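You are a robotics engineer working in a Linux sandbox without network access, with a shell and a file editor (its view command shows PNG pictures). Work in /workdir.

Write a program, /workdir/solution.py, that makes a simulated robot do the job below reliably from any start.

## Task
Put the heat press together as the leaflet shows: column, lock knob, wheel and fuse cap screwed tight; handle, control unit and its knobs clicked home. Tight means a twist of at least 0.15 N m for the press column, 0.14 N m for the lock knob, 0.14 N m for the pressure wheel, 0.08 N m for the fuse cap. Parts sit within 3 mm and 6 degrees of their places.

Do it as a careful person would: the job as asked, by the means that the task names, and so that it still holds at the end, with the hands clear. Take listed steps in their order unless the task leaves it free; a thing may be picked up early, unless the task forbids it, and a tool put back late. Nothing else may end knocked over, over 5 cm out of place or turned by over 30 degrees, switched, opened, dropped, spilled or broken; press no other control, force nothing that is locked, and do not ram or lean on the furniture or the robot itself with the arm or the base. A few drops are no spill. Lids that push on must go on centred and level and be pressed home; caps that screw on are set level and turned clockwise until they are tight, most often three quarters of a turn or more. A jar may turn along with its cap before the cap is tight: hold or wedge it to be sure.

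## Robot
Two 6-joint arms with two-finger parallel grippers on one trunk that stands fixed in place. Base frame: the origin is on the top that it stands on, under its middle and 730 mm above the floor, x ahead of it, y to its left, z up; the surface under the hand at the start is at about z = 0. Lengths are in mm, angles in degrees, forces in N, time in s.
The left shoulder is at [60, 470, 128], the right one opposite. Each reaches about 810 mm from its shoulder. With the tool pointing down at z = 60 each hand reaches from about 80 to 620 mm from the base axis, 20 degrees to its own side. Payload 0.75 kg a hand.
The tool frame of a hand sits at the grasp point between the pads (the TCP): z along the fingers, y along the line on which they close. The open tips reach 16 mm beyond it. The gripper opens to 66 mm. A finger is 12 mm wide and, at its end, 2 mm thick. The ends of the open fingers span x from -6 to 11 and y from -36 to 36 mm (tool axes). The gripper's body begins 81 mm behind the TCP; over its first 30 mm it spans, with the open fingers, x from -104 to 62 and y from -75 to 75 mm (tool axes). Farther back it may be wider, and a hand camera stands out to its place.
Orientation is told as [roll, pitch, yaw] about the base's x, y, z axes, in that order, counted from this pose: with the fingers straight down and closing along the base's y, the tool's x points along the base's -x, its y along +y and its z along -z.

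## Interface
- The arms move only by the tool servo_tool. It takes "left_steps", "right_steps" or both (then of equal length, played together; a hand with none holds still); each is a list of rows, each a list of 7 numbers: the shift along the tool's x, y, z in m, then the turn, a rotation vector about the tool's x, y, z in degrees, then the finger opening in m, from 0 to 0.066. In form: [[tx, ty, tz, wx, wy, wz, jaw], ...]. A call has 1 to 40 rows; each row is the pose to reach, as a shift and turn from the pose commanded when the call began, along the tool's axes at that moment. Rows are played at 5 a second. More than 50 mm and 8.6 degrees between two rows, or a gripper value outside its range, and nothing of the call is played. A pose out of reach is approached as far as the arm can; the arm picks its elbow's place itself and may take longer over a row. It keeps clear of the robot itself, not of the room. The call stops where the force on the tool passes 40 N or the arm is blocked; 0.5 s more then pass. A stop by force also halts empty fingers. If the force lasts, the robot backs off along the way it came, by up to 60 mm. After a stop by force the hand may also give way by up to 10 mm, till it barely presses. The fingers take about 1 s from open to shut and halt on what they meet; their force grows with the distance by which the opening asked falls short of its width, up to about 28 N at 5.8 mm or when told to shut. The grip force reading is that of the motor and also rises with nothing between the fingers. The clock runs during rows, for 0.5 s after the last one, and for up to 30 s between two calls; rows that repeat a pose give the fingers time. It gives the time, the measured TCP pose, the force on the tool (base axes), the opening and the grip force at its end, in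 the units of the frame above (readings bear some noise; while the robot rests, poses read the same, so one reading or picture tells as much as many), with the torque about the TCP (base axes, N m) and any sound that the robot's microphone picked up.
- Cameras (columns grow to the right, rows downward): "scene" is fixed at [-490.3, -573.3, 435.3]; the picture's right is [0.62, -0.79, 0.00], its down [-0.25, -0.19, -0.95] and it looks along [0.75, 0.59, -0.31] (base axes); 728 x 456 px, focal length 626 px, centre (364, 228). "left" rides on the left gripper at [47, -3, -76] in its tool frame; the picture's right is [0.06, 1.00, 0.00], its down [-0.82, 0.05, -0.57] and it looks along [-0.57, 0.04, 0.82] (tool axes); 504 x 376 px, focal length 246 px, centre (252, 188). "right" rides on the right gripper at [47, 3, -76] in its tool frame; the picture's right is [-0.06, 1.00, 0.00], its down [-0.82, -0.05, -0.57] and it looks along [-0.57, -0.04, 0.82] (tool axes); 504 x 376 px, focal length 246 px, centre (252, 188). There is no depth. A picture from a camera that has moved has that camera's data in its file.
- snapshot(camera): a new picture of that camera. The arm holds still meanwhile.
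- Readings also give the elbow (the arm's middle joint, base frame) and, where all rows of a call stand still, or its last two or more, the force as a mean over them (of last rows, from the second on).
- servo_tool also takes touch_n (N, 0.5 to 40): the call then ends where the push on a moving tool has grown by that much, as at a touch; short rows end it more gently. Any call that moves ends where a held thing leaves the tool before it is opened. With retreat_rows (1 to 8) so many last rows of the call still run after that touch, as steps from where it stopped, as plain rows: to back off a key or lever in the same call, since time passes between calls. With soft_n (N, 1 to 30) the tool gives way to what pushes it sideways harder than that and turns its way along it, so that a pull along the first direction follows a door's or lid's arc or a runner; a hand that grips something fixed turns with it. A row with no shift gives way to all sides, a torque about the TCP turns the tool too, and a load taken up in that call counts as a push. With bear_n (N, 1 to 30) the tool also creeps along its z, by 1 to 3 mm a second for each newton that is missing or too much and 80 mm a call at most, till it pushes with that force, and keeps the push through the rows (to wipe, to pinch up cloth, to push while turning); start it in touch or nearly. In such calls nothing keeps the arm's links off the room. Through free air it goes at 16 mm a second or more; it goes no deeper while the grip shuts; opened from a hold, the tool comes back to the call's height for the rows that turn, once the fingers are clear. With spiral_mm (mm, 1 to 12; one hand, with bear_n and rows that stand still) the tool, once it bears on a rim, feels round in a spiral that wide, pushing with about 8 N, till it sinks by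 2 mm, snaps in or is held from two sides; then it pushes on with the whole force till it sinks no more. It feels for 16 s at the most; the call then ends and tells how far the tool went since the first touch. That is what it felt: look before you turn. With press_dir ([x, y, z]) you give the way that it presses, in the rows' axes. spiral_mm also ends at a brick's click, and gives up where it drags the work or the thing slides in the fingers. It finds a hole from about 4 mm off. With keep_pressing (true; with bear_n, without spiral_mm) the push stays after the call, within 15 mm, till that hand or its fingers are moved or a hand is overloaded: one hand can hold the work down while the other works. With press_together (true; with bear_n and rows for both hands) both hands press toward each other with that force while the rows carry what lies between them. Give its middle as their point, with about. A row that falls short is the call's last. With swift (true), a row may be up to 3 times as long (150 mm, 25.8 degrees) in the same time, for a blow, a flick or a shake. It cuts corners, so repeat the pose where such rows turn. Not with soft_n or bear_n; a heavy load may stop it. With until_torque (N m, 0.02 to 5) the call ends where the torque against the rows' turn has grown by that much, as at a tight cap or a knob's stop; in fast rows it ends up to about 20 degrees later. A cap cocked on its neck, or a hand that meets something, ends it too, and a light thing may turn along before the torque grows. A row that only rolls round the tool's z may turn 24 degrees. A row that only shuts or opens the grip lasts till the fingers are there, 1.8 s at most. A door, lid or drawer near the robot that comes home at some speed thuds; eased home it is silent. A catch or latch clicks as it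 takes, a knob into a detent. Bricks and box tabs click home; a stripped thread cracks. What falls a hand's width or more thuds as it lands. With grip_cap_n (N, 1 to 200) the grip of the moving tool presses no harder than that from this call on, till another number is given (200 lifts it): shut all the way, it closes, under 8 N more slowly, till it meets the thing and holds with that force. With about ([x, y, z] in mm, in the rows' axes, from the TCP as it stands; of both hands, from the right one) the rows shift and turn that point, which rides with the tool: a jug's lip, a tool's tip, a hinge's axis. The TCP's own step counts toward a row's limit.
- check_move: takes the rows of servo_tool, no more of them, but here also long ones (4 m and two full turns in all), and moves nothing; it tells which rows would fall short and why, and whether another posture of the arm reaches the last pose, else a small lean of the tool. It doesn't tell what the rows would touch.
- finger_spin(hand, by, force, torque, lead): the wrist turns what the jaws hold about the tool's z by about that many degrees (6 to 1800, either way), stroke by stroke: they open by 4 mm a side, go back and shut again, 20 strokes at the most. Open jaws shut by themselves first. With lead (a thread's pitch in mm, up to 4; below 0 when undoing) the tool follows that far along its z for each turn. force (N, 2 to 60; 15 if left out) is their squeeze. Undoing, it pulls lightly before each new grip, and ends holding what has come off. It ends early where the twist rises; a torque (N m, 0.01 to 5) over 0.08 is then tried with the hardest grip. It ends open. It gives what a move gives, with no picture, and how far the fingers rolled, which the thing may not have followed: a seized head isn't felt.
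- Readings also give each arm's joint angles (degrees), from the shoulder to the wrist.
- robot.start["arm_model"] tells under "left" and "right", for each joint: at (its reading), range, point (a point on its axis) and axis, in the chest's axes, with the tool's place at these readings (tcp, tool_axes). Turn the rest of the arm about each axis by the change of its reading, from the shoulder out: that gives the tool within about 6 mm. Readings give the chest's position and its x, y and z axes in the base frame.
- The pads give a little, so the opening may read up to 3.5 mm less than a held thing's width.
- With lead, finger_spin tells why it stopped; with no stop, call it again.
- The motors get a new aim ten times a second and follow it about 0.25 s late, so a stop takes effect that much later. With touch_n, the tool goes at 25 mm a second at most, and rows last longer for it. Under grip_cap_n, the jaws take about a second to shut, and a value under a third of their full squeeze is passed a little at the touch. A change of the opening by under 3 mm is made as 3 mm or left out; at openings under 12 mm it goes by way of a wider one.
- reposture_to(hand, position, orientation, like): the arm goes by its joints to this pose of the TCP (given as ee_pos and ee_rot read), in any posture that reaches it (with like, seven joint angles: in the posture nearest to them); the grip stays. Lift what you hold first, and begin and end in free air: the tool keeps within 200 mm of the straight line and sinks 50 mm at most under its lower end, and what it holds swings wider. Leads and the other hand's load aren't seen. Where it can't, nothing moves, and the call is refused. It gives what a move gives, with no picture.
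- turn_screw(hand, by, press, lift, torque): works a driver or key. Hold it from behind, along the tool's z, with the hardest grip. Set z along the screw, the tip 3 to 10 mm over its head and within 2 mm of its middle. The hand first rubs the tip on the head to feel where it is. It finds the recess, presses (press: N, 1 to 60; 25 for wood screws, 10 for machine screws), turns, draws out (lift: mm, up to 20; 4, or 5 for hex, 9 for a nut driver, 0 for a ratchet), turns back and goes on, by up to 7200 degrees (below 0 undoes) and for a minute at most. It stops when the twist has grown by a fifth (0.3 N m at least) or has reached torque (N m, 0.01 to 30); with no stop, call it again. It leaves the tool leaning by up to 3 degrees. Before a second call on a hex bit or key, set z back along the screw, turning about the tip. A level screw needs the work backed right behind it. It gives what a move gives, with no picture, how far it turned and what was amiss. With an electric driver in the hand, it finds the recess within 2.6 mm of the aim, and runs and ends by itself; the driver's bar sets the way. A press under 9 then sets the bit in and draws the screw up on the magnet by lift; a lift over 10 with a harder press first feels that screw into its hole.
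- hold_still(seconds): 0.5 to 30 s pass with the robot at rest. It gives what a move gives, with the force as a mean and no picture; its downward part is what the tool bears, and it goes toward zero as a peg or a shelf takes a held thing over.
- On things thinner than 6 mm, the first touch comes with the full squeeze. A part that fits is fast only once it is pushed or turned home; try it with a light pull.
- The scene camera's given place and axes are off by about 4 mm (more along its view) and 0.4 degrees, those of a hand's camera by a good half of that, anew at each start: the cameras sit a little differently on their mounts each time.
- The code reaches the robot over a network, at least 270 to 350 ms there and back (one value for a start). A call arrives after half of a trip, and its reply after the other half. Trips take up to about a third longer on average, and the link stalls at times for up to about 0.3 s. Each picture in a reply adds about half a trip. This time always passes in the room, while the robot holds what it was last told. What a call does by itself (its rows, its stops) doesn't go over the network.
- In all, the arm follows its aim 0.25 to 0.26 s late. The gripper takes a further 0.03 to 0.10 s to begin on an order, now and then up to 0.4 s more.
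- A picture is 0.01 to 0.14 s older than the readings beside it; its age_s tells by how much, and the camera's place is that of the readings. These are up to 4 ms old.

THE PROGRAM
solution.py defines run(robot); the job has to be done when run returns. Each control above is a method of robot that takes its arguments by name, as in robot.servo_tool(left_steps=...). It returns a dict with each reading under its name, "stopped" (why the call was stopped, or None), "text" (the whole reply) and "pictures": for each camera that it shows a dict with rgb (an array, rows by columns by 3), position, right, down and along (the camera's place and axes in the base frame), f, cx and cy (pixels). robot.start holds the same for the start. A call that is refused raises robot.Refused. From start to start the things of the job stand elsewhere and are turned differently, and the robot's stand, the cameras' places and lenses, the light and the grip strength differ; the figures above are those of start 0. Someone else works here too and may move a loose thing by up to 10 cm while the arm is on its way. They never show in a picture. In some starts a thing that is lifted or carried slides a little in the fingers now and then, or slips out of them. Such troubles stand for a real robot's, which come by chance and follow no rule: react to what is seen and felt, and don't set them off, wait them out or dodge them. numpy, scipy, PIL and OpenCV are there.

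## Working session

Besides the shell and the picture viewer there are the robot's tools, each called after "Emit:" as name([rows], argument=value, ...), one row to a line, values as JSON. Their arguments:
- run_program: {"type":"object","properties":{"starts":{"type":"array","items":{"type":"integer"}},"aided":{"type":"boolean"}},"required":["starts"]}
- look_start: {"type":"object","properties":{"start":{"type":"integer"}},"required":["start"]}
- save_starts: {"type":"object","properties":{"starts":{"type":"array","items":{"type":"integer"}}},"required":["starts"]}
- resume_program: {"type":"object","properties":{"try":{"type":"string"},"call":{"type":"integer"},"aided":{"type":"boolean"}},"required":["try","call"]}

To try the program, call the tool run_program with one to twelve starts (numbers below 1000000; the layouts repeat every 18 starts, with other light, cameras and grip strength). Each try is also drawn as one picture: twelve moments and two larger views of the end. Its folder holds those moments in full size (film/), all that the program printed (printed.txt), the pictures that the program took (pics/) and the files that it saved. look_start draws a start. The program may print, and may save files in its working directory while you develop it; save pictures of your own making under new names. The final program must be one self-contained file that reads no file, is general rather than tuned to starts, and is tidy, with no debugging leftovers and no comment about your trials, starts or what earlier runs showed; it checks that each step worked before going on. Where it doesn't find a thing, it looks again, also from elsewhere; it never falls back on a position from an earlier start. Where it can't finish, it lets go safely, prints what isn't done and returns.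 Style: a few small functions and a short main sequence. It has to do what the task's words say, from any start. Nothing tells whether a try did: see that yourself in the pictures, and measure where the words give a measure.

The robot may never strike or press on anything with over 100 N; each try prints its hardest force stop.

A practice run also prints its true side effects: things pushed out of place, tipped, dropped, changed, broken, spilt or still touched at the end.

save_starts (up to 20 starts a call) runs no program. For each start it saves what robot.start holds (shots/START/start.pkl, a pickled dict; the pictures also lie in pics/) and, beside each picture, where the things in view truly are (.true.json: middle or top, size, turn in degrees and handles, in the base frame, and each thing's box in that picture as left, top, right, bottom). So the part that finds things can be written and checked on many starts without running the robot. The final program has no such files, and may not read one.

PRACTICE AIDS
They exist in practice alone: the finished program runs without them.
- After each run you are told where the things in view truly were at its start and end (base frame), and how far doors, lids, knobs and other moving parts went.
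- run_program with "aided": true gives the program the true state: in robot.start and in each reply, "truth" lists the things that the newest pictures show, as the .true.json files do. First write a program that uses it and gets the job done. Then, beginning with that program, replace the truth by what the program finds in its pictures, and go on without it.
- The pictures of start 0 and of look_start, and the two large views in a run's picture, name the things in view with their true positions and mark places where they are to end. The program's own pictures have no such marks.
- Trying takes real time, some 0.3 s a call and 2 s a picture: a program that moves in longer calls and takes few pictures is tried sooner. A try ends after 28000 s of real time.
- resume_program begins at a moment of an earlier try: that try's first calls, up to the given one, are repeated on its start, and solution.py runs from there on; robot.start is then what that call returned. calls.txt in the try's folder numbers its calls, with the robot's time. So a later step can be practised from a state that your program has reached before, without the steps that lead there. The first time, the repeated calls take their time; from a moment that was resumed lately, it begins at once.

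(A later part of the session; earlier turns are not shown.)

```bash
cd /workdir; cat src/f_scene.py src/g_plan.py
```

```text
# ---------------------------------------------------------------- where things are

SIGHT_SIGMAS = (.25, .25, .4, .2, .2, .15)


class Scene:
    """The parts' poses and the arms' errors, kept together in one Kalman filter."""

    def __init__(self, robot):
        self.hands = left, right = [Hand(robot, side) for side in SIGN]
        left.other, right.other = right, left
        self.poses, self.fixtures, self.fitted = {}, [(ROOM, np.eye(4))], [BASE]
        self.in_stand, self.fast, self.fallen = {part for part in PARTS if part.stand}, set(), set()
        self.tried = {part: [] for part in PARTS}       # the poses at which it has been sought in vain
        self.slots = {hand: 18 * k + np.arange(18) for k, hand in enumerate(self.hands)}
        self.slots.update({part: 36 + 6 * k + np.arange(6) for k, part in enumerate(PARTS)})
        self.covariance = np.diag(np.r_[ERROR_SIGMAS, ERROR_SIGMAS, np.zeros(6 * len(PARTS))] ** 2)

    def shape(self, part):
        return part.shape + list(part.stand) * (part in self.in_stand)

    def placed(self, but=None):
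        return self.fixtures + [(self.shape(part), frame)
                                for part, frame in self.poses.items() if part is not but]

    def loosen(self, thing, covariance):
        self.covariance[np.ix_(self.slots[thing], self.slots[thing])] += covariance

    def put(self, part, frame, sigmas):
        """Takes a part to be at a pose, whatever was known of it before."""
        self.poses[part] = frame
        self.covariance[self.slots[part]] = self.covariance[:, self.slots[part]] = 0
        self.loosen(part, spread(sigmas, frame))

    def shake(self, parts, pivot, sigmas):
        """Allows for the parts having slid and turned about the pivot as one."""
        effect = np.zeros((len(self.covariance), 3))
        for part in parts:
            frame = self.poses[part]
            moves = np.vstack([np.eye(6)[:2], np.r_[np.cross(UP, frame[:3, 3] - pivot) * RAD, UP]])
            effect[self.slots[part]] = (moves @ np.kron(np.eye(2), frame[:3, :3])).T * sigmas
        self.covariance += effect @ effect.T

    def disturb(self):
        """After a touch the press may have slid on the table, and its arm swung on the column."""
        self.shake(self.fitted, self.poses[BASE][:3, 3], (1.5, 1.5, .7))
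        if ARM in self.fitted:
            swinging = [part for part in (HEAD, SPRING, ARM, WHEEL, ROD, GRIP) if part in self.fitted]
            self.shake(swinging, self.poses[COLUMN][:3, 3], (.2, .2, 3))
            self.shake([HEAD], self.poses[HEAD][:3, 3], (.3, .3, 3))
        elif HEAD in self.fitted:
            self.shake([HEAD], self.poses[HEAD][:3, 3], (1.5, 1.5, 1))

    def seat(self, part):
        """Where a part belongs, going by where the parts that carry it are now."""
        frame = self.poses[part.carrier] @ part.seat
        place, along = frame[:3, 3], frame[:3, 0]
        if part is ARM:
            column, post = (apply(self.poses[each], each.top - 15 * UP)[:2] for each in (COLUMN, HEAD))
            along = unit(column - post)
            place = np.r_[column - ARM_HOLE[0] * along, place[2]]
        return pose(place) @ turn(z=heading(along))

    def miss(self, part):
        """The twist from a part's seat to where it is."""
        frame = inverse(self.seat(part)) @ self.poses[part]
        spin = turn(z=-heading(frame[:3, 0])) if part.turns > 4 else \
            max(part.spins, key=lambda spin: np.trace(frame @ spin))
        return to_twist(frame @ spin)

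    def correct(self, jacobian, doubt, guess, result):
        """Spreads what a fit found over all that is estimated."""
        gain = np.linalg.solve(doubt, jacobian @ self.covariance).T
        step = gain @ to_twist(inverse(guess) @ result.pose)
        left = np.linalg.inv(np.linalg.inv(doubt) + result.information)
        self.covariance -= gain @ (doubt - left) @ gain.T
        self.covariance = (self.covariance + self.covariance.T) / 2
        for hand in self.hands:
            hand.errors = hand.errors + step[self.slots[hand]]
        for part, frame in self.poses.items():
            self.poses[part] = frame @ from_twist(step[self.slots[part]])

    def sight_fingers(self, view):
        """Fixes the camera's place on the gripper from where the picture shows the fingertips."""
        hand, tool = view.hand, view.tool
        view.hidden[:] = 1
        view.hidden[90:215, 100:-100] = 0
        jacobian = np.zeros((6, len(self.covariance)))
        jacobian[:, self.slots[hand][12:]] = -hand.error_jacobian(view.q, tool)[:, 12:]
        doubt = jacobian @ self.covariance @ jacobian.T + spread((.3, .3, .4, .2, .2, .2))
        fingers = [finger(side, view.opening) for side in (1, -1)]
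        result = max((fit(view, fingers, pose(depth * view.camera[:3, 2]) @ tool, doubt) for depth in range(-8, 9, 4)),
                     key=lambda each: each.quality)
        if result.quality > .8:
            self.correct(jacobian, doubt, tool, result)
        view.hidden = view.finger_mask()

    def sight(self, view, part, learn=True):
        """Looks for a part near where it should be and, if it is there, learns from that."""
        hand, guess = view.hand, self.poses[part]
        jacobian = np.zeros((6, len(self.covariance)))
        jacobian[:, self.slots[part]] = np.eye(6)
        jacobian[:, self.slots[hand]] = -hand.error_jacobian(view.q, guess)
        eye = (inverse(guess) @ view.camera)[:3, 3]
        depth = np.r_[eye * norm(eye) * .6 / (view.focal * max(part.size[0], 20)), 0, 0, 0]
        doubt = jacobian @ self.covariance @ jacobian.T + spread(SIGHT_SIGMAS) + np.outer(depth, depth)
        others = self.placed(but=part)
        if hand.load:
            others.append((hand.load.shape, view.tool @ hand.grasp))
        result = fit(view, self.shape(part), guess, doubt, others)
        if part is SPRING:      # its coils leave gaps in the outline
            result.quality *= 1.25 if abs(guess[2, 2]) > .5 else 1.5
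        if result.good and learn:
            self.correct(jacobian, doubt, guess, result)
        if learn: seen(self, view, part, guess, result)  #D
        return result


# ---------------------------------------------------------------- keeping clear

BLOCKED = 1000.
GRAZING = 150.
# What it costs to come within so many cells of a thing and so many mm below its top.
MARGINS, DEPTHS, MARGIN_COSTS = (0, 0, 1, 3, 7), np.c_[[13, 0, 0, 0, 0]], np.array([BLOCKED, GRAZING, 30, 5, 1.5])
OWN_SPACE = [(at[:2], 118, 155) for at in SHOULDER.values()] + [(np.zeros(2), 85, 900)]
PARKED = {side: shift(300, at[1], 260) @ TOOL_DOWN for side, at in SHOULDER.items()}


class Relief:
    """How high things stand on each cell of 2 mm, and within a few margins round it."""

    def __init__(self, scene, but=None):
        self.heights = np.zeros((900, 550), np.float32)
        hulls = [apply(frame, solid.corners) for shape, frame in scene.placed(but) for solid in shape]
        for hull in sorted(hulls, key=lambda hull: hull[:, 2].max()):
            outline, top = cv2.convexHull(self.cells(hull)), hull[:, 2].max()
            cv2.fillConvexPoly(self.heights, outline, top)
            if top > 80 and cv2.contourArea(outline) < 25:      # a spike could slip between points
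                cv2.polylines(self.heights, [outline], True, top, 3)
        self.layers = np.array([
            cv2.dilate(self.heights, cv2.getStructuringElement(cv2.MORPH_ELLIPSE, (2 * k + 1,) * 2))
            for k in MARGINS])

    @staticmethod
    def cells(points):
        return np.clip((points[:, :2] + (200, 900)) / 2, 0, (549, 899)).round().astype(np.int32)

    def under(self, points):
        x, y = self.cells(points).T
        return self.heights[y, x]

    def clearance(self, points):
        return (points[:, 2] - self.under(points)).min()

    def cost(self, points):
        """Nothing for points in the open, BLOCKED and more if any is deep in a thing."""
        x, y = self.cells(points).T
        inside = (self.layers[:, y, x] > points[:, 2] + DEPTHS).sum(1)
        return MARGIN_COSTS @ ((inside > 0) + inside / 20)


def lattice(*axes):
    return np.array(list(product(*axes)), float)


GRIPPER_BODY = np.vstack([
    lattice(np.linspace(-32, 32, 7), np.linspace(-78, 78, 16), (-76, -95, -112)),
    lattice(np.linspace(-110, -40, 8), np.linspace(-28, 28, 6), (-74, -100, -140)),
    lattice(np.linspace(36, 70, 4), np.linspace(-22, 22, 5), (-62, -85, -105)),
    lattice(np.linspace(-38, 38, 5), np.linspace(-38, 38, 5), range(-130, -231, -20))])
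FOREARM_BODY = lattice((-28, 28), np.linspace(-28, 28, 4), range(0, 281, 20))
ELBOW_BODY = lattice([-130], (-45, 45), [310])


@cache
def hand_points(*openings):
    """Points all over the hand, in the tool's frame, with the fingers at each of the openings."""
    x, y, z, opening = lattice(np.linspace(0, 1, 5), (0, .5, 1), (0, .08, .17, .3, .45, .6, .8, 1), openings).T
    blade = np.c_[-3 - 23 * z + x * (14 + 38 * z), opening / 2 + 7 * z + y * (2 + 28 * z), 15 - 78 * z]
    return np.vstack([blade, blade * (1, -1, 1), GRIPPER_BODY])


def arm_points(hand, q, points):
    """Where points of the hand, and the links behind it, are in a posture."""
    frames = hand.frames(q)
    return np.vstack([apply(frames[-1], points), apply(frames[2], FOREARM_BODY), apply(frames[1], ELBOW_BODY)])


def crowding(points, margin=0):
    """How far points reach into the space that the robot may keep free round its feet and its mast."""
    return max(((radius + margin - norm(points[:, :2] - at, axis=1)) * (points[:, 2] < height)).max(initial=0)
               for at, radius, height in OWN_SPACE)


def raised(hand, q, height):
    """The posture with the hand so much higher, and drawn in if the arm is too short for that."""
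    frames = joint_frames(hand.side, q)
    wrist = frames[4, :3, 3] - SHOULDER[hand.side]
    top = min(wrist[2] + height, max(wrist[2], 520))
    share = min(np.sqrt(max(585, norm(wrist)) ** 2 - top ** 2) / norm(wrist[:2]), 1)
    tool = pose(np.r_[share * wrist[:2], top] - wrist) @ frames[-1]
    return np.clip(joint_angles(hand.side, tool), JOINT_RANGE[0] + .1, JOINT_RANGE[1] - .1)


def swing(scene, hand, tool):
    """Swings the hand to a pose, raised and turned into the open on the way as far as things call for."""
    relief, goal, points = Relief(scene), hand.posture(tool), hand_points(max(hand.width, hand.jaw))
    if hand.load:
        points = np.vstack([points, apply(hand.grasp, hand.load.cloud)])

    def risk(start, end):
        swept = [arm_points(hand, q, points) for q in hand.between(start, end, 15)]
        return sum(relief.cost(each) + .05 * relief.cost(each - 15 * UP) + crowding(each) for each in swept)

    def ways_out(q):
        for height in (0, 30, 70, 120, 190, 280):
            top = raised(hand, q, height)
            turned = np.r_[np.clip(top[0], 10, 60), top[1:]]
            yield (cost := risk(q, top) + height / 50), [q, top]
            if turned[0] != top[0]:
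                yield cost + risk(top, turned) + 2, [q, top, turned]
            if cost > GRAZING and height > 30:
                low, aslant = raised(hand, q, 30), (top + turned) / 2
                yield risk(q, low) + risk(low, aslant) + height / 50, [q, low, aslant]

    routes = [(up + down, out, back) for (up, out), (down, back) in product(ways_out(hand.q), ways_out(goal))]
    least = np.inf
    for cost, out, back in sorted(routes, key=lambda route: route[0]):
        if cost < least and cost + (crossing := risk(out[-1], back[-1])) < least:
            least, danger, stops = cost + crossing, crossing, out + back[::-1]
    if least > 100: P("   travel risk", least, danger)  #D
    if danger > BLOCKED or not within_range(goal):
        hand.shunned += [hand.q, goal]
        raise Trouble(f"the {hand.side} hand has no free way")
    scene.loosen(hand, np.diag(DRIFT_SIGMAS ** 2))
    if stop := hand.follow([q for leg in zip(stops, stops[1:]) for q in hand.between(*leg)] or [goal]):
        if "left the tool" not in stop:
            hand.shunned.append(goal)
        raise Trouble(f"the {hand.side} hand was stopped on its way")


def park(scene, hand):
    if norm((hand.tool - PARKED[hand.side])[:3, 3]) > 50:
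        swing(scene, hand, PARKED[hand.side])


def travel(scene, hand, tool):
    """Takes one hand to a pose, once the other is out of its way."""
    park(scene, hand.other)
    swing(scene, hand, tool)


# ---------------------------------------------------------------- choosing grasps and views

DETOUR_COST = 70.
SIGHT_LINE = rotation((0, -17, 0))[:, 2]


@dataclass(order=True)
class Plan:
    """A hand, a part's pose in its tool frame, and the part's poses where it is taken and left."""
    cost: float
    hand: Hand = field(compare=False)
    grasp: np.ndarray = field(compare=False)
    source: np.ndarray = field(compare=False)
    goal: np.ndarray = field(compare=False, default=None)
    checks: tuple = field(compare=False, default=())        # what the robot has yet to agree to


def best_of(plans):
    """The cheapest plan that the robot agrees to."""
    usable = sorted(plan for plan in plans if plan.cost < BLOCKED)
    return next((plan for plan in usable if all(check() for check in plan.checks)), Plan(np.inf, None, None, None))


def grasps(part, leans):
    """A part's poses in the frame of a tool that leans from its axis, each with what speaks against it."""
    sides = (0, 90) if part is HEAD else (0, 180) if part.turns == 1 else (0,)
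    offsets = (0, -25, 25) if part.long and part is not HEAD else (0,)
    middle = 25 * (part is ARM)     # held far from the column, the arm tips and jams on it
    for offset, side, lean in product(offsets, sides, leans):
        height = part.top[2] / 2 if part in KNOBS and abs(lean) > 120 else part.hold + 2 * abs(np.sin(lean * RAD))
        tool = shift(middle + offset, 0, height) @ turn(z=side) @ turn(y=-lean) @ TOOL_DOWN @ pose(-PAD_POINT)
        yield inverse(tool), 6 * abs(offset)


def headroom(part, frame):
    """How far the hand must rise from its grip to be clear of a part."""
    return apply(frame, part.corners)[:, 2].max() - apply(frame, part.hold * UP)[2] + 25


def stance_cost(hand, relief, tool, points, rise):
    """How awkward it is for the hand to come down to a pose from so far above it."""
    if tool[2, 2] > .1 or abs(tool[2, 1]) > .45 or not comfortable(low := hand.posture(tool)):
        return np.inf
    high = hand.posture(shift(z=rise) @ tool)
    if not comfortable(high) or np.abs(high - low).max() > 60:
        return np.inf
    body = np.vstack([arm_points(hand, low, points), arm_points(hand, high, points[:0])])
    by_mast = low[0] > 70 and relief.cost(arm_points(hand, raised(hand, low, 180), points)) > GRAZING
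    setbacks = by_mast + sum(np.abs(high - q).max() < 25 for q in hand.shunned)
    return (relief.cost(body) + crowding(body) / 3 + angle_between(tool[:3, 2], -UP) / 2 + 50 * setbacks
            + 100 * abs(tool[2, 1]) + abs(low[3]) / 8 + abs(low[5]) / 30 + max(55 - high[2], 0) / 2)


def stances(scene, relief, part, frame, rise=0, cants=(0,)):
    """For each hand and grasp, the best few ways round to handle a part at this pose."""
    rise = max(rise, headroom(part, frame))
    spins = [spin @ shift(z=part.hold) @ turn(x=cant) @ shift(z=-part.hold) for spin in part.spins for cant in cants]
    endwise = [(pose(PAD_POINT) @ turn(x=x) @ pose(-part.top / 2), 60) for x in (90, -90) if part.size.max() < 50]

    def allowed(hand, tool, opening):
        nearest = min((at - tool[:2, 3] for at, _, _ in OWN_SPACE), key=norm)
        tools = [shift(*5 * unit(nearest), z) @ tool for z in (rise, rise / 2, -3)]
        return not crowding(apply(tool, hand_points(66)), 15) or hand.allows(tools, opening)

    def stance(hand, grasp, drawback, spun):
        tool, opening = spun @ inverse(grasp), part.opening(grasp)
        cost = stance_cost(hand, relief, tool, hand_points(opening, part.span(grasp) + 4), rise) + drawback
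        return Plan(cost, hand, grasp, spun, checks=(cache(partial(allowed, hand, tool, opening)),))

    return [sorted(stance(hand, *each, frame @ spin) for spin in spins)[:4]
            for hand in scene.hands for each in (*grasps(part, range(-140, 141, 10)), *endwise)]


def link(takes, leaves, care):
    """The best move between two poses, from their stances; care weighs the second one."""
    return best_of(Plan(take.cost + care * leave.cost, take.hand, take.grasp, take.source, leave.source,
                        take.checks + leave.checks)
                   for ways in zip(takes, leaves) for take, leave in product(*ways))


def attitudes(part):
    """The ways in which a part may rest on a level surface, upright first."""
    sides = [turn(y=90)] if part.turns > 4 else [turn(x=90), turn(x=-90)][:3 - part.turns]
    lying = [side @ pose(-part.top / 2) for side in sides]
    return [np.eye(4)] + [shift(z=-apply(each, part.corners)[:, 2].min()) @ each for each in lying]


def resting_places(relief, part, frame):
    """Free level places for a part, upright or lying as it does, that are nearest to both arms."""
    spots = sorted(lattice(range(100, 480, 15), range(-270, 271, 15), [0]),
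                   key=lambda spot: max(norm(spot - at) for at in SHOULDER.values()) + max(170 - norm(spot), 0))
    rests = [(np.eye(4), yaw) for yaw in range(0, 360 // part.turns, 30)]
    if frame[2, 2] < .5:
        lying = max(attitudes(part), key=lambda attitude: attitude[2, :3] @ frame[2, :3])
        rests += [(lying, yaw) for yaw in range(0, 360, 60)]
    for attitude, yaw in rests:
        reaches, taken = np.ptp(apply(attitude, part.corners), axis=0)[:2] / 2 + 12, []
        footprint = lattice(*(np.linspace(-reach, reach, int(reach)) for reach in reaches), [0])
        for spot in spots:
            if len(taken) < 4 and all(norm(spot - other) > 70 for other in taken):
                ground = relief.under(apply(pose(spot) @ turn(z=yaw), footprint))
                if np.ptp(ground) < 1 and ground[0] < 15:
                    taken.append(spot)
                    yield pose(spot + ground[0] * UP) @ turn(z=yaw) @ attitude


def plan_move(scene, part):
    """The next move of a part, and whether that ends at its seat rather than at a change of grip."""
    relief = Relief(scene, but=part)
    takes = stances(scene, relief, part, scene.poses[part], cants=(0, -7, 7) if part is PLATEN else (0,))
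    fits = stances(scene, relief, part, shift(z=part.rest) @ scene.seat(part), part.entry - part.rest + 18)
    best = direct = link(takes, fits, 2)
    if direct.cost > DETOUR_COST + 40:
        for place in resting_places(relief, part, scene.poses[part]):
            rests = stances(scene, relief, part, place)
            detour = link(takes, rests, 1)
            detour.cost += link(rests, fits, 2).cost + DETOUR_COST
            best = min(best, detour)
    if best.cost > BLOCKED:
        del scene.poses[part]       # it may have been mistaken
        raise Trouble(f"neither hand can take the {part.name} to its place")
    return best, best is direct


def plan_strokes(scene, part):
    """The hand, grasp and run of headings that allow the longest clockwise stroke on a part."""
    plans, relief, axis = [], Relief(scene, but=part), pose(scene.seat(part)[:3, 3])
    for hand, (grasp, _) in product(scene.hands, grasps(part, range(0, 50, 10))):
        points = hand_points(part.opening(grasp))
        headings = heading(axis[:3, 3] - SHOULDER[hand.side]) + np.arange(161, -162, -7)
        for free, run in groupby(headings, lambda angle: GRAZING > stance_cost(
                hand, relief, axis @ turn(z=angle) @ inverse(grasp), points, headroom(part, axis))):
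            run = list(run)
            plans.append((free * len(run) / (20 + angle_between(grasp[:3, 2], -UP)), hand, grasp, run))
    merit, *plan = max(plans, key=lambda plan: plan[0])
    if not merit:
        raise Trouble(f"neither hand can turn the {part.name}")
    return plan


def plan_press(scene, part):
    """The hand and the pose in which its closed fingertips stand best on top of a part."""
    relief, points = Relief(scene, but=part), hand_points(0)
    spot = (20, 18 * (CAP in scene.fitted), 47) if part is UNIT else part.top
    top = pose(apply(scene.seat(part), spot))
    tools = [top @ turn(z=angle) @ turn(y=-lean) @ TOOL_DOWN @ pose(-FINGERTIP)
             for angle, lean in product(range(0, 360, 15), range(0, 60, 10))]
    plan = min(Plan(stance_cost(hand, relief, tool, points, part.rest + 25), hand, None, tool)
               for hand, tool in product(scene.hands, tools))
    if plan.cost > BLOCKED:
        raise Trouble(f"neither hand can press the {part.name}")
    return plan.hand, plan.source


def facing(hand, target, distance, lean, spin, roll=0):
    """The tool's pose in which its camera has the target in view, in front of the fingers."""
    return (pose(target) @ turn(z=heading(target - SHOULDER[hand.side])) @ turn(y=-lean) @ turn(x=roll)
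            @ turn(z=spin) @ TOOL_DOWN @ pose(-hand.mount[:3, 3] - distance * SIGHT_LINE))


def viewpoints(scene, target, distance):
    """Stances from which a hand's camera sees the target from different sides, the handiest first."""
    plans, relief, points = [], Relief(scene), hand_points(66)
    for hand, lean, spin, roll in product(scene.hands, (-40, -20, 0, 20, 40, 55), range(-150, 151, 30), (0, 20)):
        tool = facing(hand, target, distance, lean, spin, roll * SIGN[hand.side])
        sunk = apply(tool, points) - 15 * UP
        cost = stance_cost(hand, relief, tool, points, 0) + relief.cost(sunk) + 10 * crowding(sunk) + roll
        plans.append(Plan(cost + np.abs(hand.posture(tool) - hand.q).sum() / 12, hand, None, tool))
    used = []
    for plan in sorted(plans):
        along = plan.source[:3, :3] @ SIGHT_LINE
        if plan.cost < GRAZING + 30 and all(angle_between(along, other) > 20 for other in used):
            used.append(along)
            yield plan.hand, plan.source
```

```bash
cd /workdir; cat src/h_work.py; cat dev/mk.sh; cat dev/e20.py
```

```text
# ---------------------------------------------------------------- taking and leaving parts

def sight_load(scene, hand, view):
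    """Measures how the held part sits in the fingers, where it may have slid down or swung. Gives the fit."""
    part, others, grasp = hand.load, scene.placed(), pose(-PAD_POINT) @ hand.grasp
    lever = np.array([to_twist(inverse(grasp) @ from_twist(step) @ grasp) for step in np.eye(6)]).T

    def attempt(play=.2, drop=0., swung=0.):
        guess = shift(z=-drop) @ view.tool @ pose(PAD_POINT) @ turn(y=swung) @ grasp
        doubt = lever @ spread((play, .5, .75 * play, .7, 4 if swung else 1.5, .5)) @ lever.T
        return fit(view, part.shape, guess, doubt + spread((0, 0, drop / 10, 0, 0, 0), guess), others)

    def merit(moved):       # a picture shows height poorly, so a change of it needs strong evidence
        change = abs((moved.pose - view.tool @ hand.grasp)[2, 3])
        return moved.good * (moved.quality - .1 - min(.04 * change, .3))

    if not hand.grips(part, hand.grasp):
        raise Trouble(f"the {part.name} is not between the fingers")
    if part is PAD:     # the grip squashes its outline
        return Fit(view.tool @ hand.grasp, None)
    result, moved = attempt(), [attempt(1.2), attempt(drop=2.5), attempt(drop=5)]
    if part.size.max() > 60 and result.quality < .75:
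        moved += [attempt(drop=drop) for drop in np.arange(10, part.top[2] - part.hold + 8, 5)]
        moved += [attempt(swung=angle) for angle in (-9, 9)]
    if merit(best := max(moved, key=merit)) > max(result.quality, 0):
        P("   SLID", result.quality, best.quality)  #D
        result = best
    seen(scene, view, part, view.tool @ hand.grasp, result, "load")  #D
    if result.good:
        hand.grasp = inverse(view.tool) @ result.pose
    return result


def take_hold(scene, part, plan):
    """Closes the fingers on a part, after a last look at where it is. Gives its pose in the tool."""
    hand, to_tool = plan.hand, inverse(scene.poses[part]) @ plan.source @ inverse(plan.grasp)
    hand.jaw = part.opening(plan.grasp)
    travel(scene, hand, shift(z=headroom(part, plan.source)) @ scene.poses[part] @ to_tool)
    if not scene.sight(hand.look(), part).good and part.matches(scene.poses[part], scene.tried[part]) < 2:
        raise Trouble(f"the {part.name} is not where it was")
    tool = scene.poses[part] @ to_tool
    hand.hover(shift(z=headroom(part, plan.source) - 14) @ tool, 0, PAD_POINT, 1.2)
    if hand.line(shift(z=3) @ tool, pace=3) or (hand.tool - tool)[2, 3] > 8:
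        hand.shunned.append(hand.q)
        raise Trouble(f"the fingers do not get down round the {part.name}")
    hand.settle(apply(tool, PAD_POINT), PAD_POINT, .8)
    hand.dip((hand.tool - tool)[2, 3])
    scene.sight(hand.look(), part)
    P("   at grasp", to_twist(inverse(scene.poses[part] @ to_tool) @ hand.tool))  #D
    hand.set_jaw(0, grip_cap_n=part.squeeze)
    P("   width", hand.width)  #D
    if not hand.grips(part, plan.grasp):
        raise Trouble(f"the fingers missed the {part.name}")
    miss = to_twist(inverse(hand.tool @ pose(PAD_POINT)) @ scene.poses[part] @ to_tool @ pose(PAD_POINT))
    centred = from_twist(miss * (1, 0, 1, 0, 1, 0))     # the fingers square the part between them
    return pose(PAD_POINT) @ centred @ pose(-PAD_POINT) @ plan.grasp


def pick(scene, part, plan):
    hand = plan.hand
    hand.grasp, hand.load = take_hold(scene, part, plan), part
    if part in scene.in_stand:
        scene.fixtures.append((part.stand, scene.poses[part]))
        scene.in_stand.remove(part)
    hand.source = hand.tool @ hand.grasp
    del scene.poses[part]
    hand.line(shift(z=30) @ hand.tool, pace=8)
    result = sight_load(scene, hand, hand.look())
    if result.count > 40 and result.quality < .25:
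        raise Trouble(f"the {part.name} hangs askew in the fingers")


def lower(scene, hand, goal, start, end, seek=False):
    """Lowers the load from a height above a pose to another, and tells at which height it stuck."""
    part = hand.load
    reach = .3 * part.size[0] * part.long
    ends, mouth = [(-reach, 0, 0), (reach, 0, 0)], ARM_HOLE * (part is ARM)

    def height():
        if part.long:       # a long part swings in the fingers if one of its ends catches
            sight_load(scene, hand, hand.look())
        return (apply(hand.tool @ hand.grasp, [*ends, mouth]) - apply(goal, [*ends, mouth]))[:, 2].max()

    hand.hover(shift(z=start) @ goal @ inverse(hand.grasp), 6, apply(hand.grasp, mouth), .7 if seek else .35)
    slack = 2.2 if part is ARM else 3
    wanted = max(start - 2 * slack, end)
    hand.dip((apply(hand.tool @ hand.grasp, mouth) - apply(goal, mouth))[2] - (start + 1 if seek else wanted))
    if seek:
        hand.seek()
    reached = height()
    P("   dipped to %.1f/%.1f" % (reached, wanted), apply(hand.tool @ hand.grasp, mouth) - apply(goal, mouth))  #D
    while reached < wanted + slack and wanted > end and not hand.clicked:
        wanted, slack = max(min(wanted, reached + 3) - 8, end), 5
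        hand.line(shift(z=wanted) @ goal @ inverse(hand.grasp), pace=3)
        reached = height()
    return reached


def feel_in(scene, hand, from_seat, level, end):
    """Lowers the load past a level at which it may catch, feeling round the sighted place."""
    part, bottom = hand.load, max(end, 0)
    deep_enough = bottom + np.clip(.4 * (level - bottom), 1.6, 8)
    for attempt in range(6):
        view = hand.look()
        sight_load(scene, hand, view)
        for guide in part.bearers[::-1]:
            scene.sight(view, guide)
        aside = pose(rotation(90 * attempt * UP)[0] * 2 * (attempt > 1))
        reached = lower(scene, hand, aside @ scene.seat(part) @ from_seat, level, end, attempt > 0)
        if norm((hand.tool @ hand.grasp - scene.seat(part))[:2, 3]) < 7:       # or it has slid off beside its place
            level = min(reached, level + 2)
        P("   peck", attempt, "stuck at %.1f" % level, (hand.tool @ hand.grasp - scene.seat(part))[:3, 3], hand.force)  #D
        if level < deep_enough or hand.clicked:
            return
        hand.dip(min(reached - level, 0) - 6)
    raise Trouble(f"the {part.name} does not go into its place")


def gauge(scene, hand, goal, level):
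    """Stands the load beside its hole for a moment, to feel how far it reaches below the fingers."""
    felt = lower(scene, hand, shift(*10 * hand.tool[:2, 1]) @ goal, level, -4)
    P("   gauged", felt - level)  #D
    hand.grasp = inverse(hand.tool) @ shift(z=level - felt) @ hand.tool @ hand.grasp
    hand.dip(-6)


def insert(scene, hand, goal):
    """Puts the load on its carrier."""
    part, level = hand.load, hand.load.entry - hand.load.rest
    from_seat = inverse(scene.seat(part)) @ goal
    for angle in (60, -60) if part in (PLATEN, UNIT) else ():       # held square, these hide the base
        askance = shift(z=level + 50) @ goal @ turn(z=angle) @ inverse(hand.grasp)
        if stance_cost(hand, Relief(scene), askance, hand_points(hand.width), 0) < GRAZING:
            travel(scene, hand, askance)
            scene.sight(hand.look(), BASE)
    travel(scene, hand, shift(z=level + 18) @ scene.seat(part) @ from_seat @ inverse(hand.grasp))
    if part is COLUMN:      # it sinks so little into its hole
        gauge(scene, hand, goal, level)
    if part is ARM:
        feel_in(scene, hand, from_seat, level, COLUMN_SHOULDER + 6)
    feel_in(scene, hand, from_seat, COLUMN_SHOULDER if part is ARM else level, -4)


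def set_down(scene, hand, goal):
    """Lowers the load onto a level place, or back into its stand."""
    depth = sum(block.upper[0, 2] for block in hand.load.stand) * (goal is hand.source)
    travel(scene, hand, shift(z=depth + 25) @ goal @ inverse(hand.grasp))
    sight_load(scene, hand, hand.look())
    if lower(scene, hand, goal, depth, -4) > 6 and depth:
        lower(scene, hand, goal, depth, -4, seek=True)


def put_back(scene, hand):
    """Sets the load down where it came from or, if there is no way there, on what is right below it."""
    try:
        set_down(scene, hand, hand.source)
    except Trouble:
        if not hand.grips(hand.load, hand.grasp):
            raise
        points = apply(hand.tool, np.vstack([hand_points(hand.width), apply(hand.grasp, hand.load.cloud)]))
        hand.line(shift(z=-Relief(scene).clearance(points)) @ hand.tool, pace=5)


def let_go(scene, hand, part):
    """Opens the fingers and takes them up clear of the part."""
    if hand.load:
        scene.put(part, hand.tool @ hand.grasp, (1, 1, 1.5, 1, 1, .1 if part.turns > 4 else 1))
    hand.load = None
    hand.set_jaw(hand.width + 11)
    hand.line(shift(z=headroom(part, scene.poses[part])) @ hand.tool, pace=15)


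# ---------------------------------------------------------------- fastening

def press_home(scene, part):
    """Presses on top of a part with the closed fingertips till it clicks or goes no deeper."""
    hand, tool = plan_press(scene, part)
    P("   press", hand.side, "lean %.0f" % angle_between(tool[:3, 2], -UP))  #D
    hand.jaw, hand.clicks, from_seat = 3 * (part is FUSE), 0, inverse(scene.seat(part)) @ tool
    travel(scene, hand, shift(z=part.rest + 25) @ tool)
    scene.sight(hand.look(), part.carrier)
    tool = scene.seat(part) @ from_seat
    for most in (32, 10) if part is FUSE else (32,):     # a light second touch shows that the tips didn't slip off
        hand.hover(shift(z=part.rest + 5) @ tool, 0, FINGERTIP, .6)
        hand.push(FINGERTIP, apply(tool, FINGERTIP) - (1 if part is FUSE else 4) * UP, most)
    P("   home", hand.clicked, (hand.tool - tool)[2, 3])  #D
    home = hand.clicked or (hand.tool - tool)[2, 3] < 2.5
    hand.line(shift(z=25) @ hand.tool)
    if not home:
        hand.shunned.append(hand.q)
        raise Trouble(f"the {part.name} does not go home")
    scene.poses[part][2, 3] = scene.seat(part)[2, 3]
    scene.fast.add(part)


def resistance(twists):
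    """The last twists that were read, less the wrist's own friction."""
    return np.array(twists[-4:]) - np.clip(np.median(twists), .03, .08)


def screw_tight(scene, part):
    """Turns a part clockwise, stroke by stroke, till the fingers slip on it."""
    hand, grasp, headings = plan_strokes(scene, part)
    P("   strokes", hand.side, angle_between(grasp[:3, 2], -UP).round(), len(headings) * 7)  #D

    def tool(angle):
        return pose(scene.poses[part][:3, 3]) @ turn(z=angle) @ inverse(grasp)

    def turn_to(angles, bear):
        hand.follow([hand.posture(tool(angle)) for angle in angles], rest=1, bear=bear)

    hand.jaw, hand.clicks, twists = part.opening(grasp), 0, [0.]
    travel(scene, hand, shift(z=headroom(part, scene.poses[part])) @ tool(headings[0]))
    hand.hover(tool(headings[0]), 8, PAD_POINT, .8)
    for _ in range(int((part.rest / part.pitch + 3) * 360 / np.ptp(headings)) + 1):
        hand.settle(apply(tool(headings[0]), PAD_POINT), PAD_POINT, .6)
        if abs(above := (hand.tool - tool(headings[0]))[2, 3]) > 1:
            hand.dip(above)
        hand.set_jaw(0, grip_cap_n=part.squeeze)
        if not hand.grips(part, grasp):
            raise Trouble(f"the fingers missed the {part.name}")
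        ahead = headings[1:]
        while ahead:
            count = 1 if resistance(twists)[-2:].max() > .09 else 6
            angles, ahead = ahead[:count], ahead[count:]
            scene.poses[part][2, 3] -= np.clip(scene.miss(part)[2], 0, part.pitch * 7 * len(angles) / 360)
            turn_to(angles, 7 if part.carrier.pressed else 3)
            twists.append(-hand.torque @ hand.tool[:3, 2])
            twisting(hand, not ahead)  #D
            if (resistance(twists) > .09).sum() > 2 and resistance(twists).max() > part.twist + .02:
                twisting(hand, True)  #D
                scene.fast.add(part)
                let_go(scene, hand, part)
                if hand.clicks < 0:
                    press_home(scene, part.carrier)
                return
        hand.set_jaw(part.opening(grasp))
        turn_to(headings[-2::-1], 0)
    raise Trouble(f"the {part.name} does not get tight")


def square_head(scene):
    """Swings the arm and the head back over the platen, by the wheel, as often as they are off."""
    for _ in range(4):
        inspect(scene, HEAD, ARM, WHEEL, BASE)
        miss = scene.miss(HEAD)
        P("   head miss", miss)  #D
        if norm(miss[:2] * (1, .7)) < 1.5 and abs(miss[5]) < 2.5:
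            return
        plan = best_of(sum(stances(scene, Relief(scene, but=WHEEL), WHEEL, scene.poses[WHEEL]), []))
        hand, seat = plan.hand, scene.seat(HEAD)
        if plan.cost > BLOCKED:
            break
        take_hold(scene, WHEEL, plan)
        tool = seat @ turn(z=-miss[5]) @ shift(*-miss[:2]) @ inverse(seat) @ hand.tool
        hand.line(tool, pace=1.5)
        hand.settle(apply(tool, PAD_POINT), PAD_POINT, .5)
        let_go(scene, hand, WHEEL)
        scene.disturb()
    raise Trouble("the heater head does not come square over the platen")


#!/bin/bash
# usage: dev/mk.sh [dev files...]  -> solution.py = src/* + hooks + files ; always refreshes dev/lib.py (src + hooks)
cd /workdir; cat src/*.py dev/hooks.py > dev/lib.py; cat dev/lib.py "$@" > solution.py; python3 -m py_compile solution.py

# dev experiment: opens the fingers once early in the carry of chosen parts, to practise the recovery
_start=int(_os.getcwd().split('start')[-1]); _rng=np.random.default_rng(_start); _i=_start//18
_drop={PLATEN,PAD,HEAD,ARM,UNIT}
_play,_steps=Hand.play,Hand.steps
def _opening(self,rows,jaw):
    d=_steps(self,rows,jaw)
    for r in d[self.side+'_steps'][-2:]: r[6]=.066
    return d
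def _dropping(self,commands,**o):
    if self.load in _drop and len(commands)>11:
        _drop.remove(self.load); k=min(_rng.integers(4,12) if _rng.random()<.8 else _rng.integers(12,30),len(commands)-4); Hand.steps=_opening
        try: _play(self,commands[:k+2])
        finally: Hand.steps=_steps
        self.set_jaw(66); self.set_jaw(0); P('!!!!! TROUBLE',_robot[0].n,'row',k,'z %.0f'%(self.tool@self.grasp)[2,3],'INJECTED DROP',self.load.name)
        return 'the held thing left the tool'
    return _play(self,commands,**o)
Hand.play=_dropping

_install=install
def install(scene,part):
    if part in (COLUMN,TUBE,PLATEN,PAD,HEAD,SPRING,ARM,UNIT): _install(scene,part)
```

```bash
cd /workdir; cat src/e_hand.py; cat dev/e12.py; cat dev/fallbench.py; cat dev/landed.py
```

```text
# ---------------------------------------------------------------- the hands

PAD_POINT = np.array([4., 0., 9.])      # where the fingers hold a part, in the tool's frame
FINGERTIP = np.array([6., 0., 15.])
# An arm's errors: six joint offsets, then the twists of its shoulder and of its camera's mount.
ERROR_SIGMAS = np.array([.6, .6, .6, 3, 2, 3, 4, 4, 3, .6, .6, .3, 1.8, 1.8, 3.2, .2, .2, .2])
DRIFT_SIGMAS = np.r_[np.zeros(6), .4, .4, .15, np.zeros(9)]     # from one posture to the next
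# By how much friction keeps each joint behind its command.
JOINT_LAG = np.array([.15, .4, .2, .2, .26, .25])
LAG_BY_SAG = np.array([0, .5, .5, .3, .1, 0])
JOINT_GIVE = np.array([1.33, .216, .252, 2.7, 1.55, 5.5])       # degrees for a N m


class Trouble(Exception):
    """A step did not go as planned."""


def picture_pose(picture):
    u, _, v = np.linalg.svd(np.column_stack([picture[k] for k in ("right", "down", "along")]))
    return pose(picture["position"], u @ v)


class Hand:
    """One arm, steered by its joints. Poses that it takes and gives are true ones, not readings."""

    def __init__(self, robot, side):
        self.robot, self.side, self.jaw, self.command = robot, side, 66., None
        self.errors, self.clicks, self.shunned = np.zeros(18), 0, []
        self.other = self.load = self.grasp = self.source = None
        self.given_mount = inverse(read_pose(robot.start, side)) \
            @ picture_pose(robot.start["pictures"][side])
        self.read(robot.start)

    @property
    def mount(self):
        return self.given_mount @ from_twist(self.errors[12:])

    @property
    def footing(self):
        return pose(SHOULDER[self.side]) @ from_twist(self.errors[6:12]) @ pose(-SHOULDER[self.side])

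    @property
    def tool(self):
        return self.frames(self.q)[-1]

    @property
    def clicked(self):
        return self.clicks > 0

    def grips(self, part, grasp):
        return -4 < self.width - part.span(grasp) < 1.5

    def frames(self, q):
        return self.footing @ joint_frames(self.side, q + self.errors[:6])

    def posture(self, tool):
        return joint_angles(self.side, inverse(self.footing) @ tool) - self.errors[:6]

    def error_jacobian(self, q, frame):
        """The twist of a frame that rides on the camera, for a unit of each of the arm's errors."""
        frames, sign, zero = self.frames(q), SIGN[self.side], np.zeros((3, 3))
        camera = frames[-1] @ self.mount
        joints = [sign * frames[k, :3, 2] if k in (0, 3, 5) else frames[k, :3, 1] for k in range(6)]
        axes = np.vstack([joints, zero, np.eye(3), zero, camera[:3, :3].T])
        pivots = np.vstack([frames[:6, :3, 3], [frames[0, :3, 3]] * 6, [camera[:3, 3]] * 6])
        slides = np.vstack([zero, zero, np.eye(3), zero, camera[:3, :3].T, zero])
        slides += np.cross(axes, frame[:3, 3] - pivots) * RAD
        return np.c_[slides @ frame[:3, :3], axes @ frame[:3, :3]].T

    def read(self, reply):
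        self.q = joint_angles(self.side, read_pose(reply, self.side))
        self.width, self.angles = reply[self.side + "_width"], list(reply[self.side + "_joint angles"])
        self.force = np.array(reply[self.side + "_wrist_force"])
        self.torque = np.array(reply[self.side + "_torque"])
        self.listen(reply)

    def listen(self, reply):
        sounds = reply["text"].partition("heard:")[2].partition("\n")[0]
        self.clicks += sounds.count("snap") - sounds.count("pop")

    def call(self, control, **arguments):
        try:
            reply = control(**arguments)
        except self.robot.Refused as refusal:
            raise Trouble(f"a move of the {self.side} hand was refused") from refusal
        self.read(reply)
        return reply

    def look(self):
        reply = self.robot.snapshot(camera=self.side)
        self.listen(reply)
        return View(self, reply["pictures"][self.side])

    def levers(self, q, point):
        """How far a point of the tool moves for a degree of each joint."""
        frame = pose(apply(self.frames(q)[-1], point))
        return self.error_jacobian(q, frame)[:3, :6].T

    def give(self, q, point):
        """How far the joints give under a newton that pulls a point of the tool down."""
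        return -JOINT_GIVE * self.levers(q, point)[:, 2] / RAD / 1000

    def aim(self, q, motion):
        """The command under which the joints come to rest at q, moving in the given directions."""
        upper, fore = np.sin((q[1] + UPPER_ARM_BEND) * RAD), np.sin((q[1] + q[2]) * RAD)
        sag = np.array([0, 1.1 * upper + .65 * fore, .42 * fore, 0, 0, 0])
        if self.load:
            sag += self.load.weight * self.give(q, PAD_POINT)
        return q - sag + (JOINT_LAG + LAG_BY_SAG * np.abs(sag)) * np.sign(motion)

    def take_command(self):
        """Makes the commanded pose known by commanding the present one anew."""
        command = self.aim(self.q, 0)
        tool = joint_frames(self.side, command)[-1]
        angles = Rotation.from_matrix((tool @ TOOL_DOWN)[:3, :3]).as_euler("xyz", degrees=True)
        self.call(self.robot.reposture_to, hand=self.side, position=tool[:3, 3].tolist(),
                  orientation=angles.tolist(), like=self.angles)
        self.command = command

    def steps(self, rows, jaw):
        """Joint commands as the robot takes them: as steps of the tool from the last command."""
        back = inverse(joint_frames(self.side, self.command)[-1])
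        twists = [to_twist(back @ joint_frames(self.side, q)[-1]) for q in rows]
        for before, twist in zip(twists, twists[1:]):       # a turn counts on beyond half a circle
            twist[3:] -= 360 * unit(twist[3:]) * (norm(twist[3:] - before[3:]) > 180)
        return {self.side + "_steps": [np.r_[t[:3] / 1000, t[3:], jaw / 1000].tolist() for t in twists]}

    def allows(self, tools, jaw):
        """Whether the robot would let the hand go to these poses, near as they are to its own body."""
        if self.command is None:
            self.take_command()
        rows = [self.posture(tool) for tool in tools]
        rows = self.between(self.command, rows[0], 150) + rows[1:]
        return "fall short" not in self.robot.check_move(**self.steps(rows, jaw))["text"]

    def play(self, commands, **options):
        """Plays joint commands, split into rows that are short enough. Tells why it stopped."""
        if self.command is None:
            self.take_command()
        rows = [self.command]
        for command in commands:
            rows += self.between(rows[-1], command, 48) or [command]
        for first in range(1, len(rows), 40):
            batch = rows[first:first + 40]
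            reply = self.call(self.robot.servo_tool, **self.steps(batch, self.jaw), **options)
            if reply["stopped"] or "out of reach" in reply["text"]:
                self.other.command = None       # a stop resets the commands of both arms
                self.take_command()
                return reply["stopped"] or "out of reach"
            self.command = batch[-1]
        played(self, rows)  #D
        return None

    def follow(self, postures, rest=3, bear=0.):
        """Moves through the postures, taking up each joint's friction and bearing down by some N."""
        path = np.array([self.q, *postures])
        motions = np.diff(path, axis=0) * (np.ptp(path, axis=0) > .03)
        commands = [self.aim(q, motion) + bear * self.give(q, PAD_POINT)
                    for q, motion in zip(path, [motions[0], *motions])]
        return self.play(commands + commands[-1:] * rest)

    def line(self, tool, pace=10.):
        """Moves the tool in a straight line, by pace mm a row."""
        start = self.tool
        twist = to_twist(inverse(start) @ tool)
        count = int(max(norm(twist[:3]) / pace, norm(twist[3:]) / 7)) + 1
        return self.follow([self.posture(start @ from_twist(twist * k / count))
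                            for k in range(1, count + 1)])

    def between(self, start, goal, pace=42.):
        """Postures a row apart that turn all joints evenly from the start to the goal."""
        frames = [joint_frames(self.side, q)[-1] for q in np.linspace(start, goal, 5)]
        steps = 4 * np.array([to_twist(inverse(a) @ b) for a, b in zip(frames, frames[1:])])
        degrees = pace / (2.2 if np.array_equal(start[:5], goal[:5]) else 5.8)
        count = max(norm(steps[:, :3], axis=1).max() / pace, norm(steps[:, 3:], axis=1).max() / degrees)
        return list(np.linspace(start, goal, int(np.ceil(count - 1e-6)) + 1)[1:])

    def lowered(self, q, depth):
        """The posture in which the shoulder alone has taken the tool down by so much."""
        return q - np.eye(6)[1] * depth / self.levers(q, PAD_POINT)[1, 2]

    def dip(self, depth):
        """Lowers the tool by the shoulder alone, with 10 N at most; the other joints stay as they are."""
        goal, most = self.lowered(self.q, depth), 10 * self.give(self.q, PAD_POINT)[1]
        self.follow(np.linspace(self.q, goal, 3 + int(abs(depth) / 2))[1:], rest=2)
        for _ in range(3):
            short = (goal - self.q)[1] * np.sign(depth)
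            more = min(short, most - (self.command - self.aim(self.q, depth))[1] * np.sign(depth))
            if more > .12:
                self.play([self.command + np.eye(6)[1] * more * np.sign(depth)] * 3)

    def settle(self, target, point, tolerance):
        """Nudges the wrist till a dip would bring a point of the tool down on the target."""
        for _ in range(8):
            levers = self.levers(self.q, point)
            slant = (np.eye(3) - np.outer(UP, levers[1] / levers[1, 2]))[:, :2]
            levers, miss = levers @ slant, (apply(self.tool, point) - target) @ slant
            settling(miss, _, tolerance)  #D
            if norm(miss) < tolerance:
                return
            if norm(miss) > 3:
                self.line(shift(*-miss) @ self.tool)
                continue
            eager = levers * np.array([.002, 0, .002, 1, 1, 0])[:, None]
            motion = eager @ np.linalg.solve(levers.T @ eager + .01 * np.eye(2), -miss)
            motion *= np.abs(motion) * norm(levers, axis=1) > .15
            goal = self.q + motion
            if self.play([self.aim(goal, motion)] * 4 + [self.aim(goal, 0)]):
                return

    def hover(self, tool, height, point, tolerance):
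        """Goes to where a dip by about the height will bring the tool to this pose."""
        with suppress(Trouble):     # the commanded pose drifts a little from call to call
            self.take_command()
        above = self.frames(self.lowered(self.posture(tool), -height))[-1]
        miss = apply(above, point) - apply(self.tool, point)
        if max(norm(miss[:2]) / 3, abs(miss[2]) / 3, norm(rotation_vector(inverse(above) @ self.tool))) > 1:
            self.line(above, pace=5)
        if (sunk := (above - self.tool)[2, 3]) > 3:
            self.dip(-sunk)
        self.settle(apply(tool, point), point, tolerance)

    def seek(self):
        """Feels round in a spiral, bearing down lightly, and follows the load into any hole that it finds."""
        self.take_command()
        self.play([self.command] * 10, bear_n=2, spiral_mm=5, press_dir=(-self.tool[2, :3]).tolist())
        self.take_command()

    def push(self, point, bottom, most):
        """Presses a point of the tool straight down, as hard as it takes, till it snaps or is at the bottom."""
        start, force = self.tool, -4 * UP
        miss = apply(start, point) - bottom
        while miss[2] > 0 and -force[2] <= most and not self.clicked:
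            q = self.posture(pose(bottom + miss[2] * UP - apply(start, point)) @ start)
            levers = self.levers(q, point)
            give = JOINT_GIVE[:, None] * levers / RAD / 1000
            goal = self.aim(q, -give[:, 2].round(3)) + give @ force
            if self.play([*np.linspace(self.command, goal, 4)[1:], goal, goal]):
                break
            before, miss = miss[2], apply(self.tool, point) - bottom
            P("   push", force, self.force, miss)  #D
            aside = .92 * force[:2] - .6 * np.linalg.solve((levers.T @ give)[:2, :2], miss[:2])
            limit = 4 - .6 * force[2] * norm(start[:2, 2])      # a leaning wrist gives way sideways
            force = np.r_[np.clip(aside, -limit, limit), force[2] - 3 * (before - miss[2] < .7)]
        self.play(np.linspace(self.command, self.aim(self.q, 0), 5)[1:])

    def set_jaw(self, opening, **options):
        self.jaw = float(np.clip(opening, 0, 66))
        self.play([self.aim(self.q, 0)] * 5, **options)


RESUME=None
def guarded(f,*a):
    try: f(*a); return True
    except Exception:
        import traceback; P(traceback.format_exc()[-900:])
def run(robot):
    robot,scene=begin(robot,RESUME); t0=_time.time()
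    if not RESUME:
        if not guarded(find_all,scene): return
        for h in scene.hands: P(h.errors)
        checkpoint(scene,'found')
    bad=False
    for part in LEAFLET_ORDER:
        if part in scene.fitted or bad and PARTS.index(part)<PARTS.index(UNIT): continue
        if not guarded(persist,scene,install,part):
            P('!!!!! GAVE UP',part.name)
            if PARTS.index(part)>=PARTS.index(UNIT) or not guarded(persist,scene,back_off): break
            bad=True; continue
        if part in (LOCK,CAP) and LOCK in scene.fitted and not guarded(persist,scene,square_head): P('!!!!! GAVE UP squaring')
        checkpoint(scene,part.name+' real %d cpu %d'%(_time.time()-t0,_time.process_time()))
    else: P('ALL DONE')
    guarded(persist,scene,back_off); import resource; P("RSS",resource.getrusage(0).ru_maxrss//1024)
import time
from dropview import *
J=[]; lib.judged=lambda part,s=None,f=None,q=None: s is not None and J.append((q*s,s,q,f))
M=[]; lib.P=lambda *a:M.append(' '.join(map(str,a)))
def cases(*rs):
  for run in runs(*rs):
    L=open('runs/%s/out.txt'%run).read().split('\n'); C=sorted(int(f.split('/')[-1][:-4]) for f in glob.glob('runs/%s/ck/*.pkl'%run))
    for i,l in enumerate(L):
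        if l.startswith('!!!') and 'INJECTED DROP' in l:
            name=l.split('DROP ')[1]; n=int(l.split()[2]); part=next(p for p in PARTS if p.name==name); ms=[]
            for x in L[i+1:]:
                if re.search('#####|CHECKPOINT|GAVE UP',x): break
                if ' locate '+name in x and int(x.split()[0]) not in ms: ms.append(int(x.split()[0]))
            yield run,part,n,ms,C
def setup(run,part,a,m,C):
    sc,vs=views_after(run,a,m); tr=load('runs/%s/ck/%d.pkl'%(run,next((c for c in C if c>=m),C[-1])))[1]
    sc.fixtures=[(next((p.stand for p in PARTS if p.stand and np.array_equal(p.stand[0].corners,s[0].corners)),s),f) for s,f in sc.fixtures]
    sc.fallen={part}; t=tr[part.name]
    return sc,vs,np.array(t['centre'])+(sc.poses[BASE][:3,3]-tr['heat press base']['centre'])*(1,1,0),t
if __name__=='__main__':
  k,K=map(int,sys.argv[1].split('/'))
  for j,(run,part,n,ms,C) in enumerate(cases(sys.argv[2])):
    if j%K!=k or sys.argv[3:] and not any(a in run[-4:]+part.name.split()[-1] for a in sys.argv[3:]): continue
    out=[]
    for a,m in list(zip([n]+ms,ms))[:3]:
        sc,vs,c,t=setup(run,part,a,m,C); J.clear(); t0=time.time(); ok=locate(sc,part,vs); q=max(J,key=lambda j:j[0]*(j[2]>.45))[2] if J else 0
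        out.append('v%d '%len(vs)+('e%.0f t%.0f q%.2f'%(norm(apply(sc.poses[part],part.top/2)-c),angle_between(sc.poses[part][:3,2],UP),q) if ok else 'none')+' %.0fs'%(time.time()-t0))
    if ms: print(run[-4:],part.name.split()[-1],'tilt',t['tilt'],' | '.join(out),flush=True)
from off import *
for run in runs(*sys.argv[1:]):
    L=open('runs/%s/out.txt'%run).read().split('\n'); C=sorted(int(f.split('/')[-1][:-4]) for f in glob.glob('runs/%s/ck/*.pkl'%run))
    for i,l in enumerate(L):
        if l.startswith('!!!') and 'INJECTED DROP' in l:
            name=l.split('DROP ')[1]; n=int(l.split()[2]); m=next((int(x.split()[0]) for x in L[i:] if ' locate '+name in x),n+9)
            c=next((c for c in C if c>=m),C[-1]); t=load('runs/%s/ck/%d.pkl'%(run,c))[1][name]
            res=next((x for x in L[i:] if 'CHECKPOINT '+name in x or 'GAVE UP' in x),'?')
            print(run[-4:],name.split()[-1],n,*l.split()[3:7],t['centre'],'tilt',t['tilt'],'OK' if 'CHECK' in res else 'FAIL')
```

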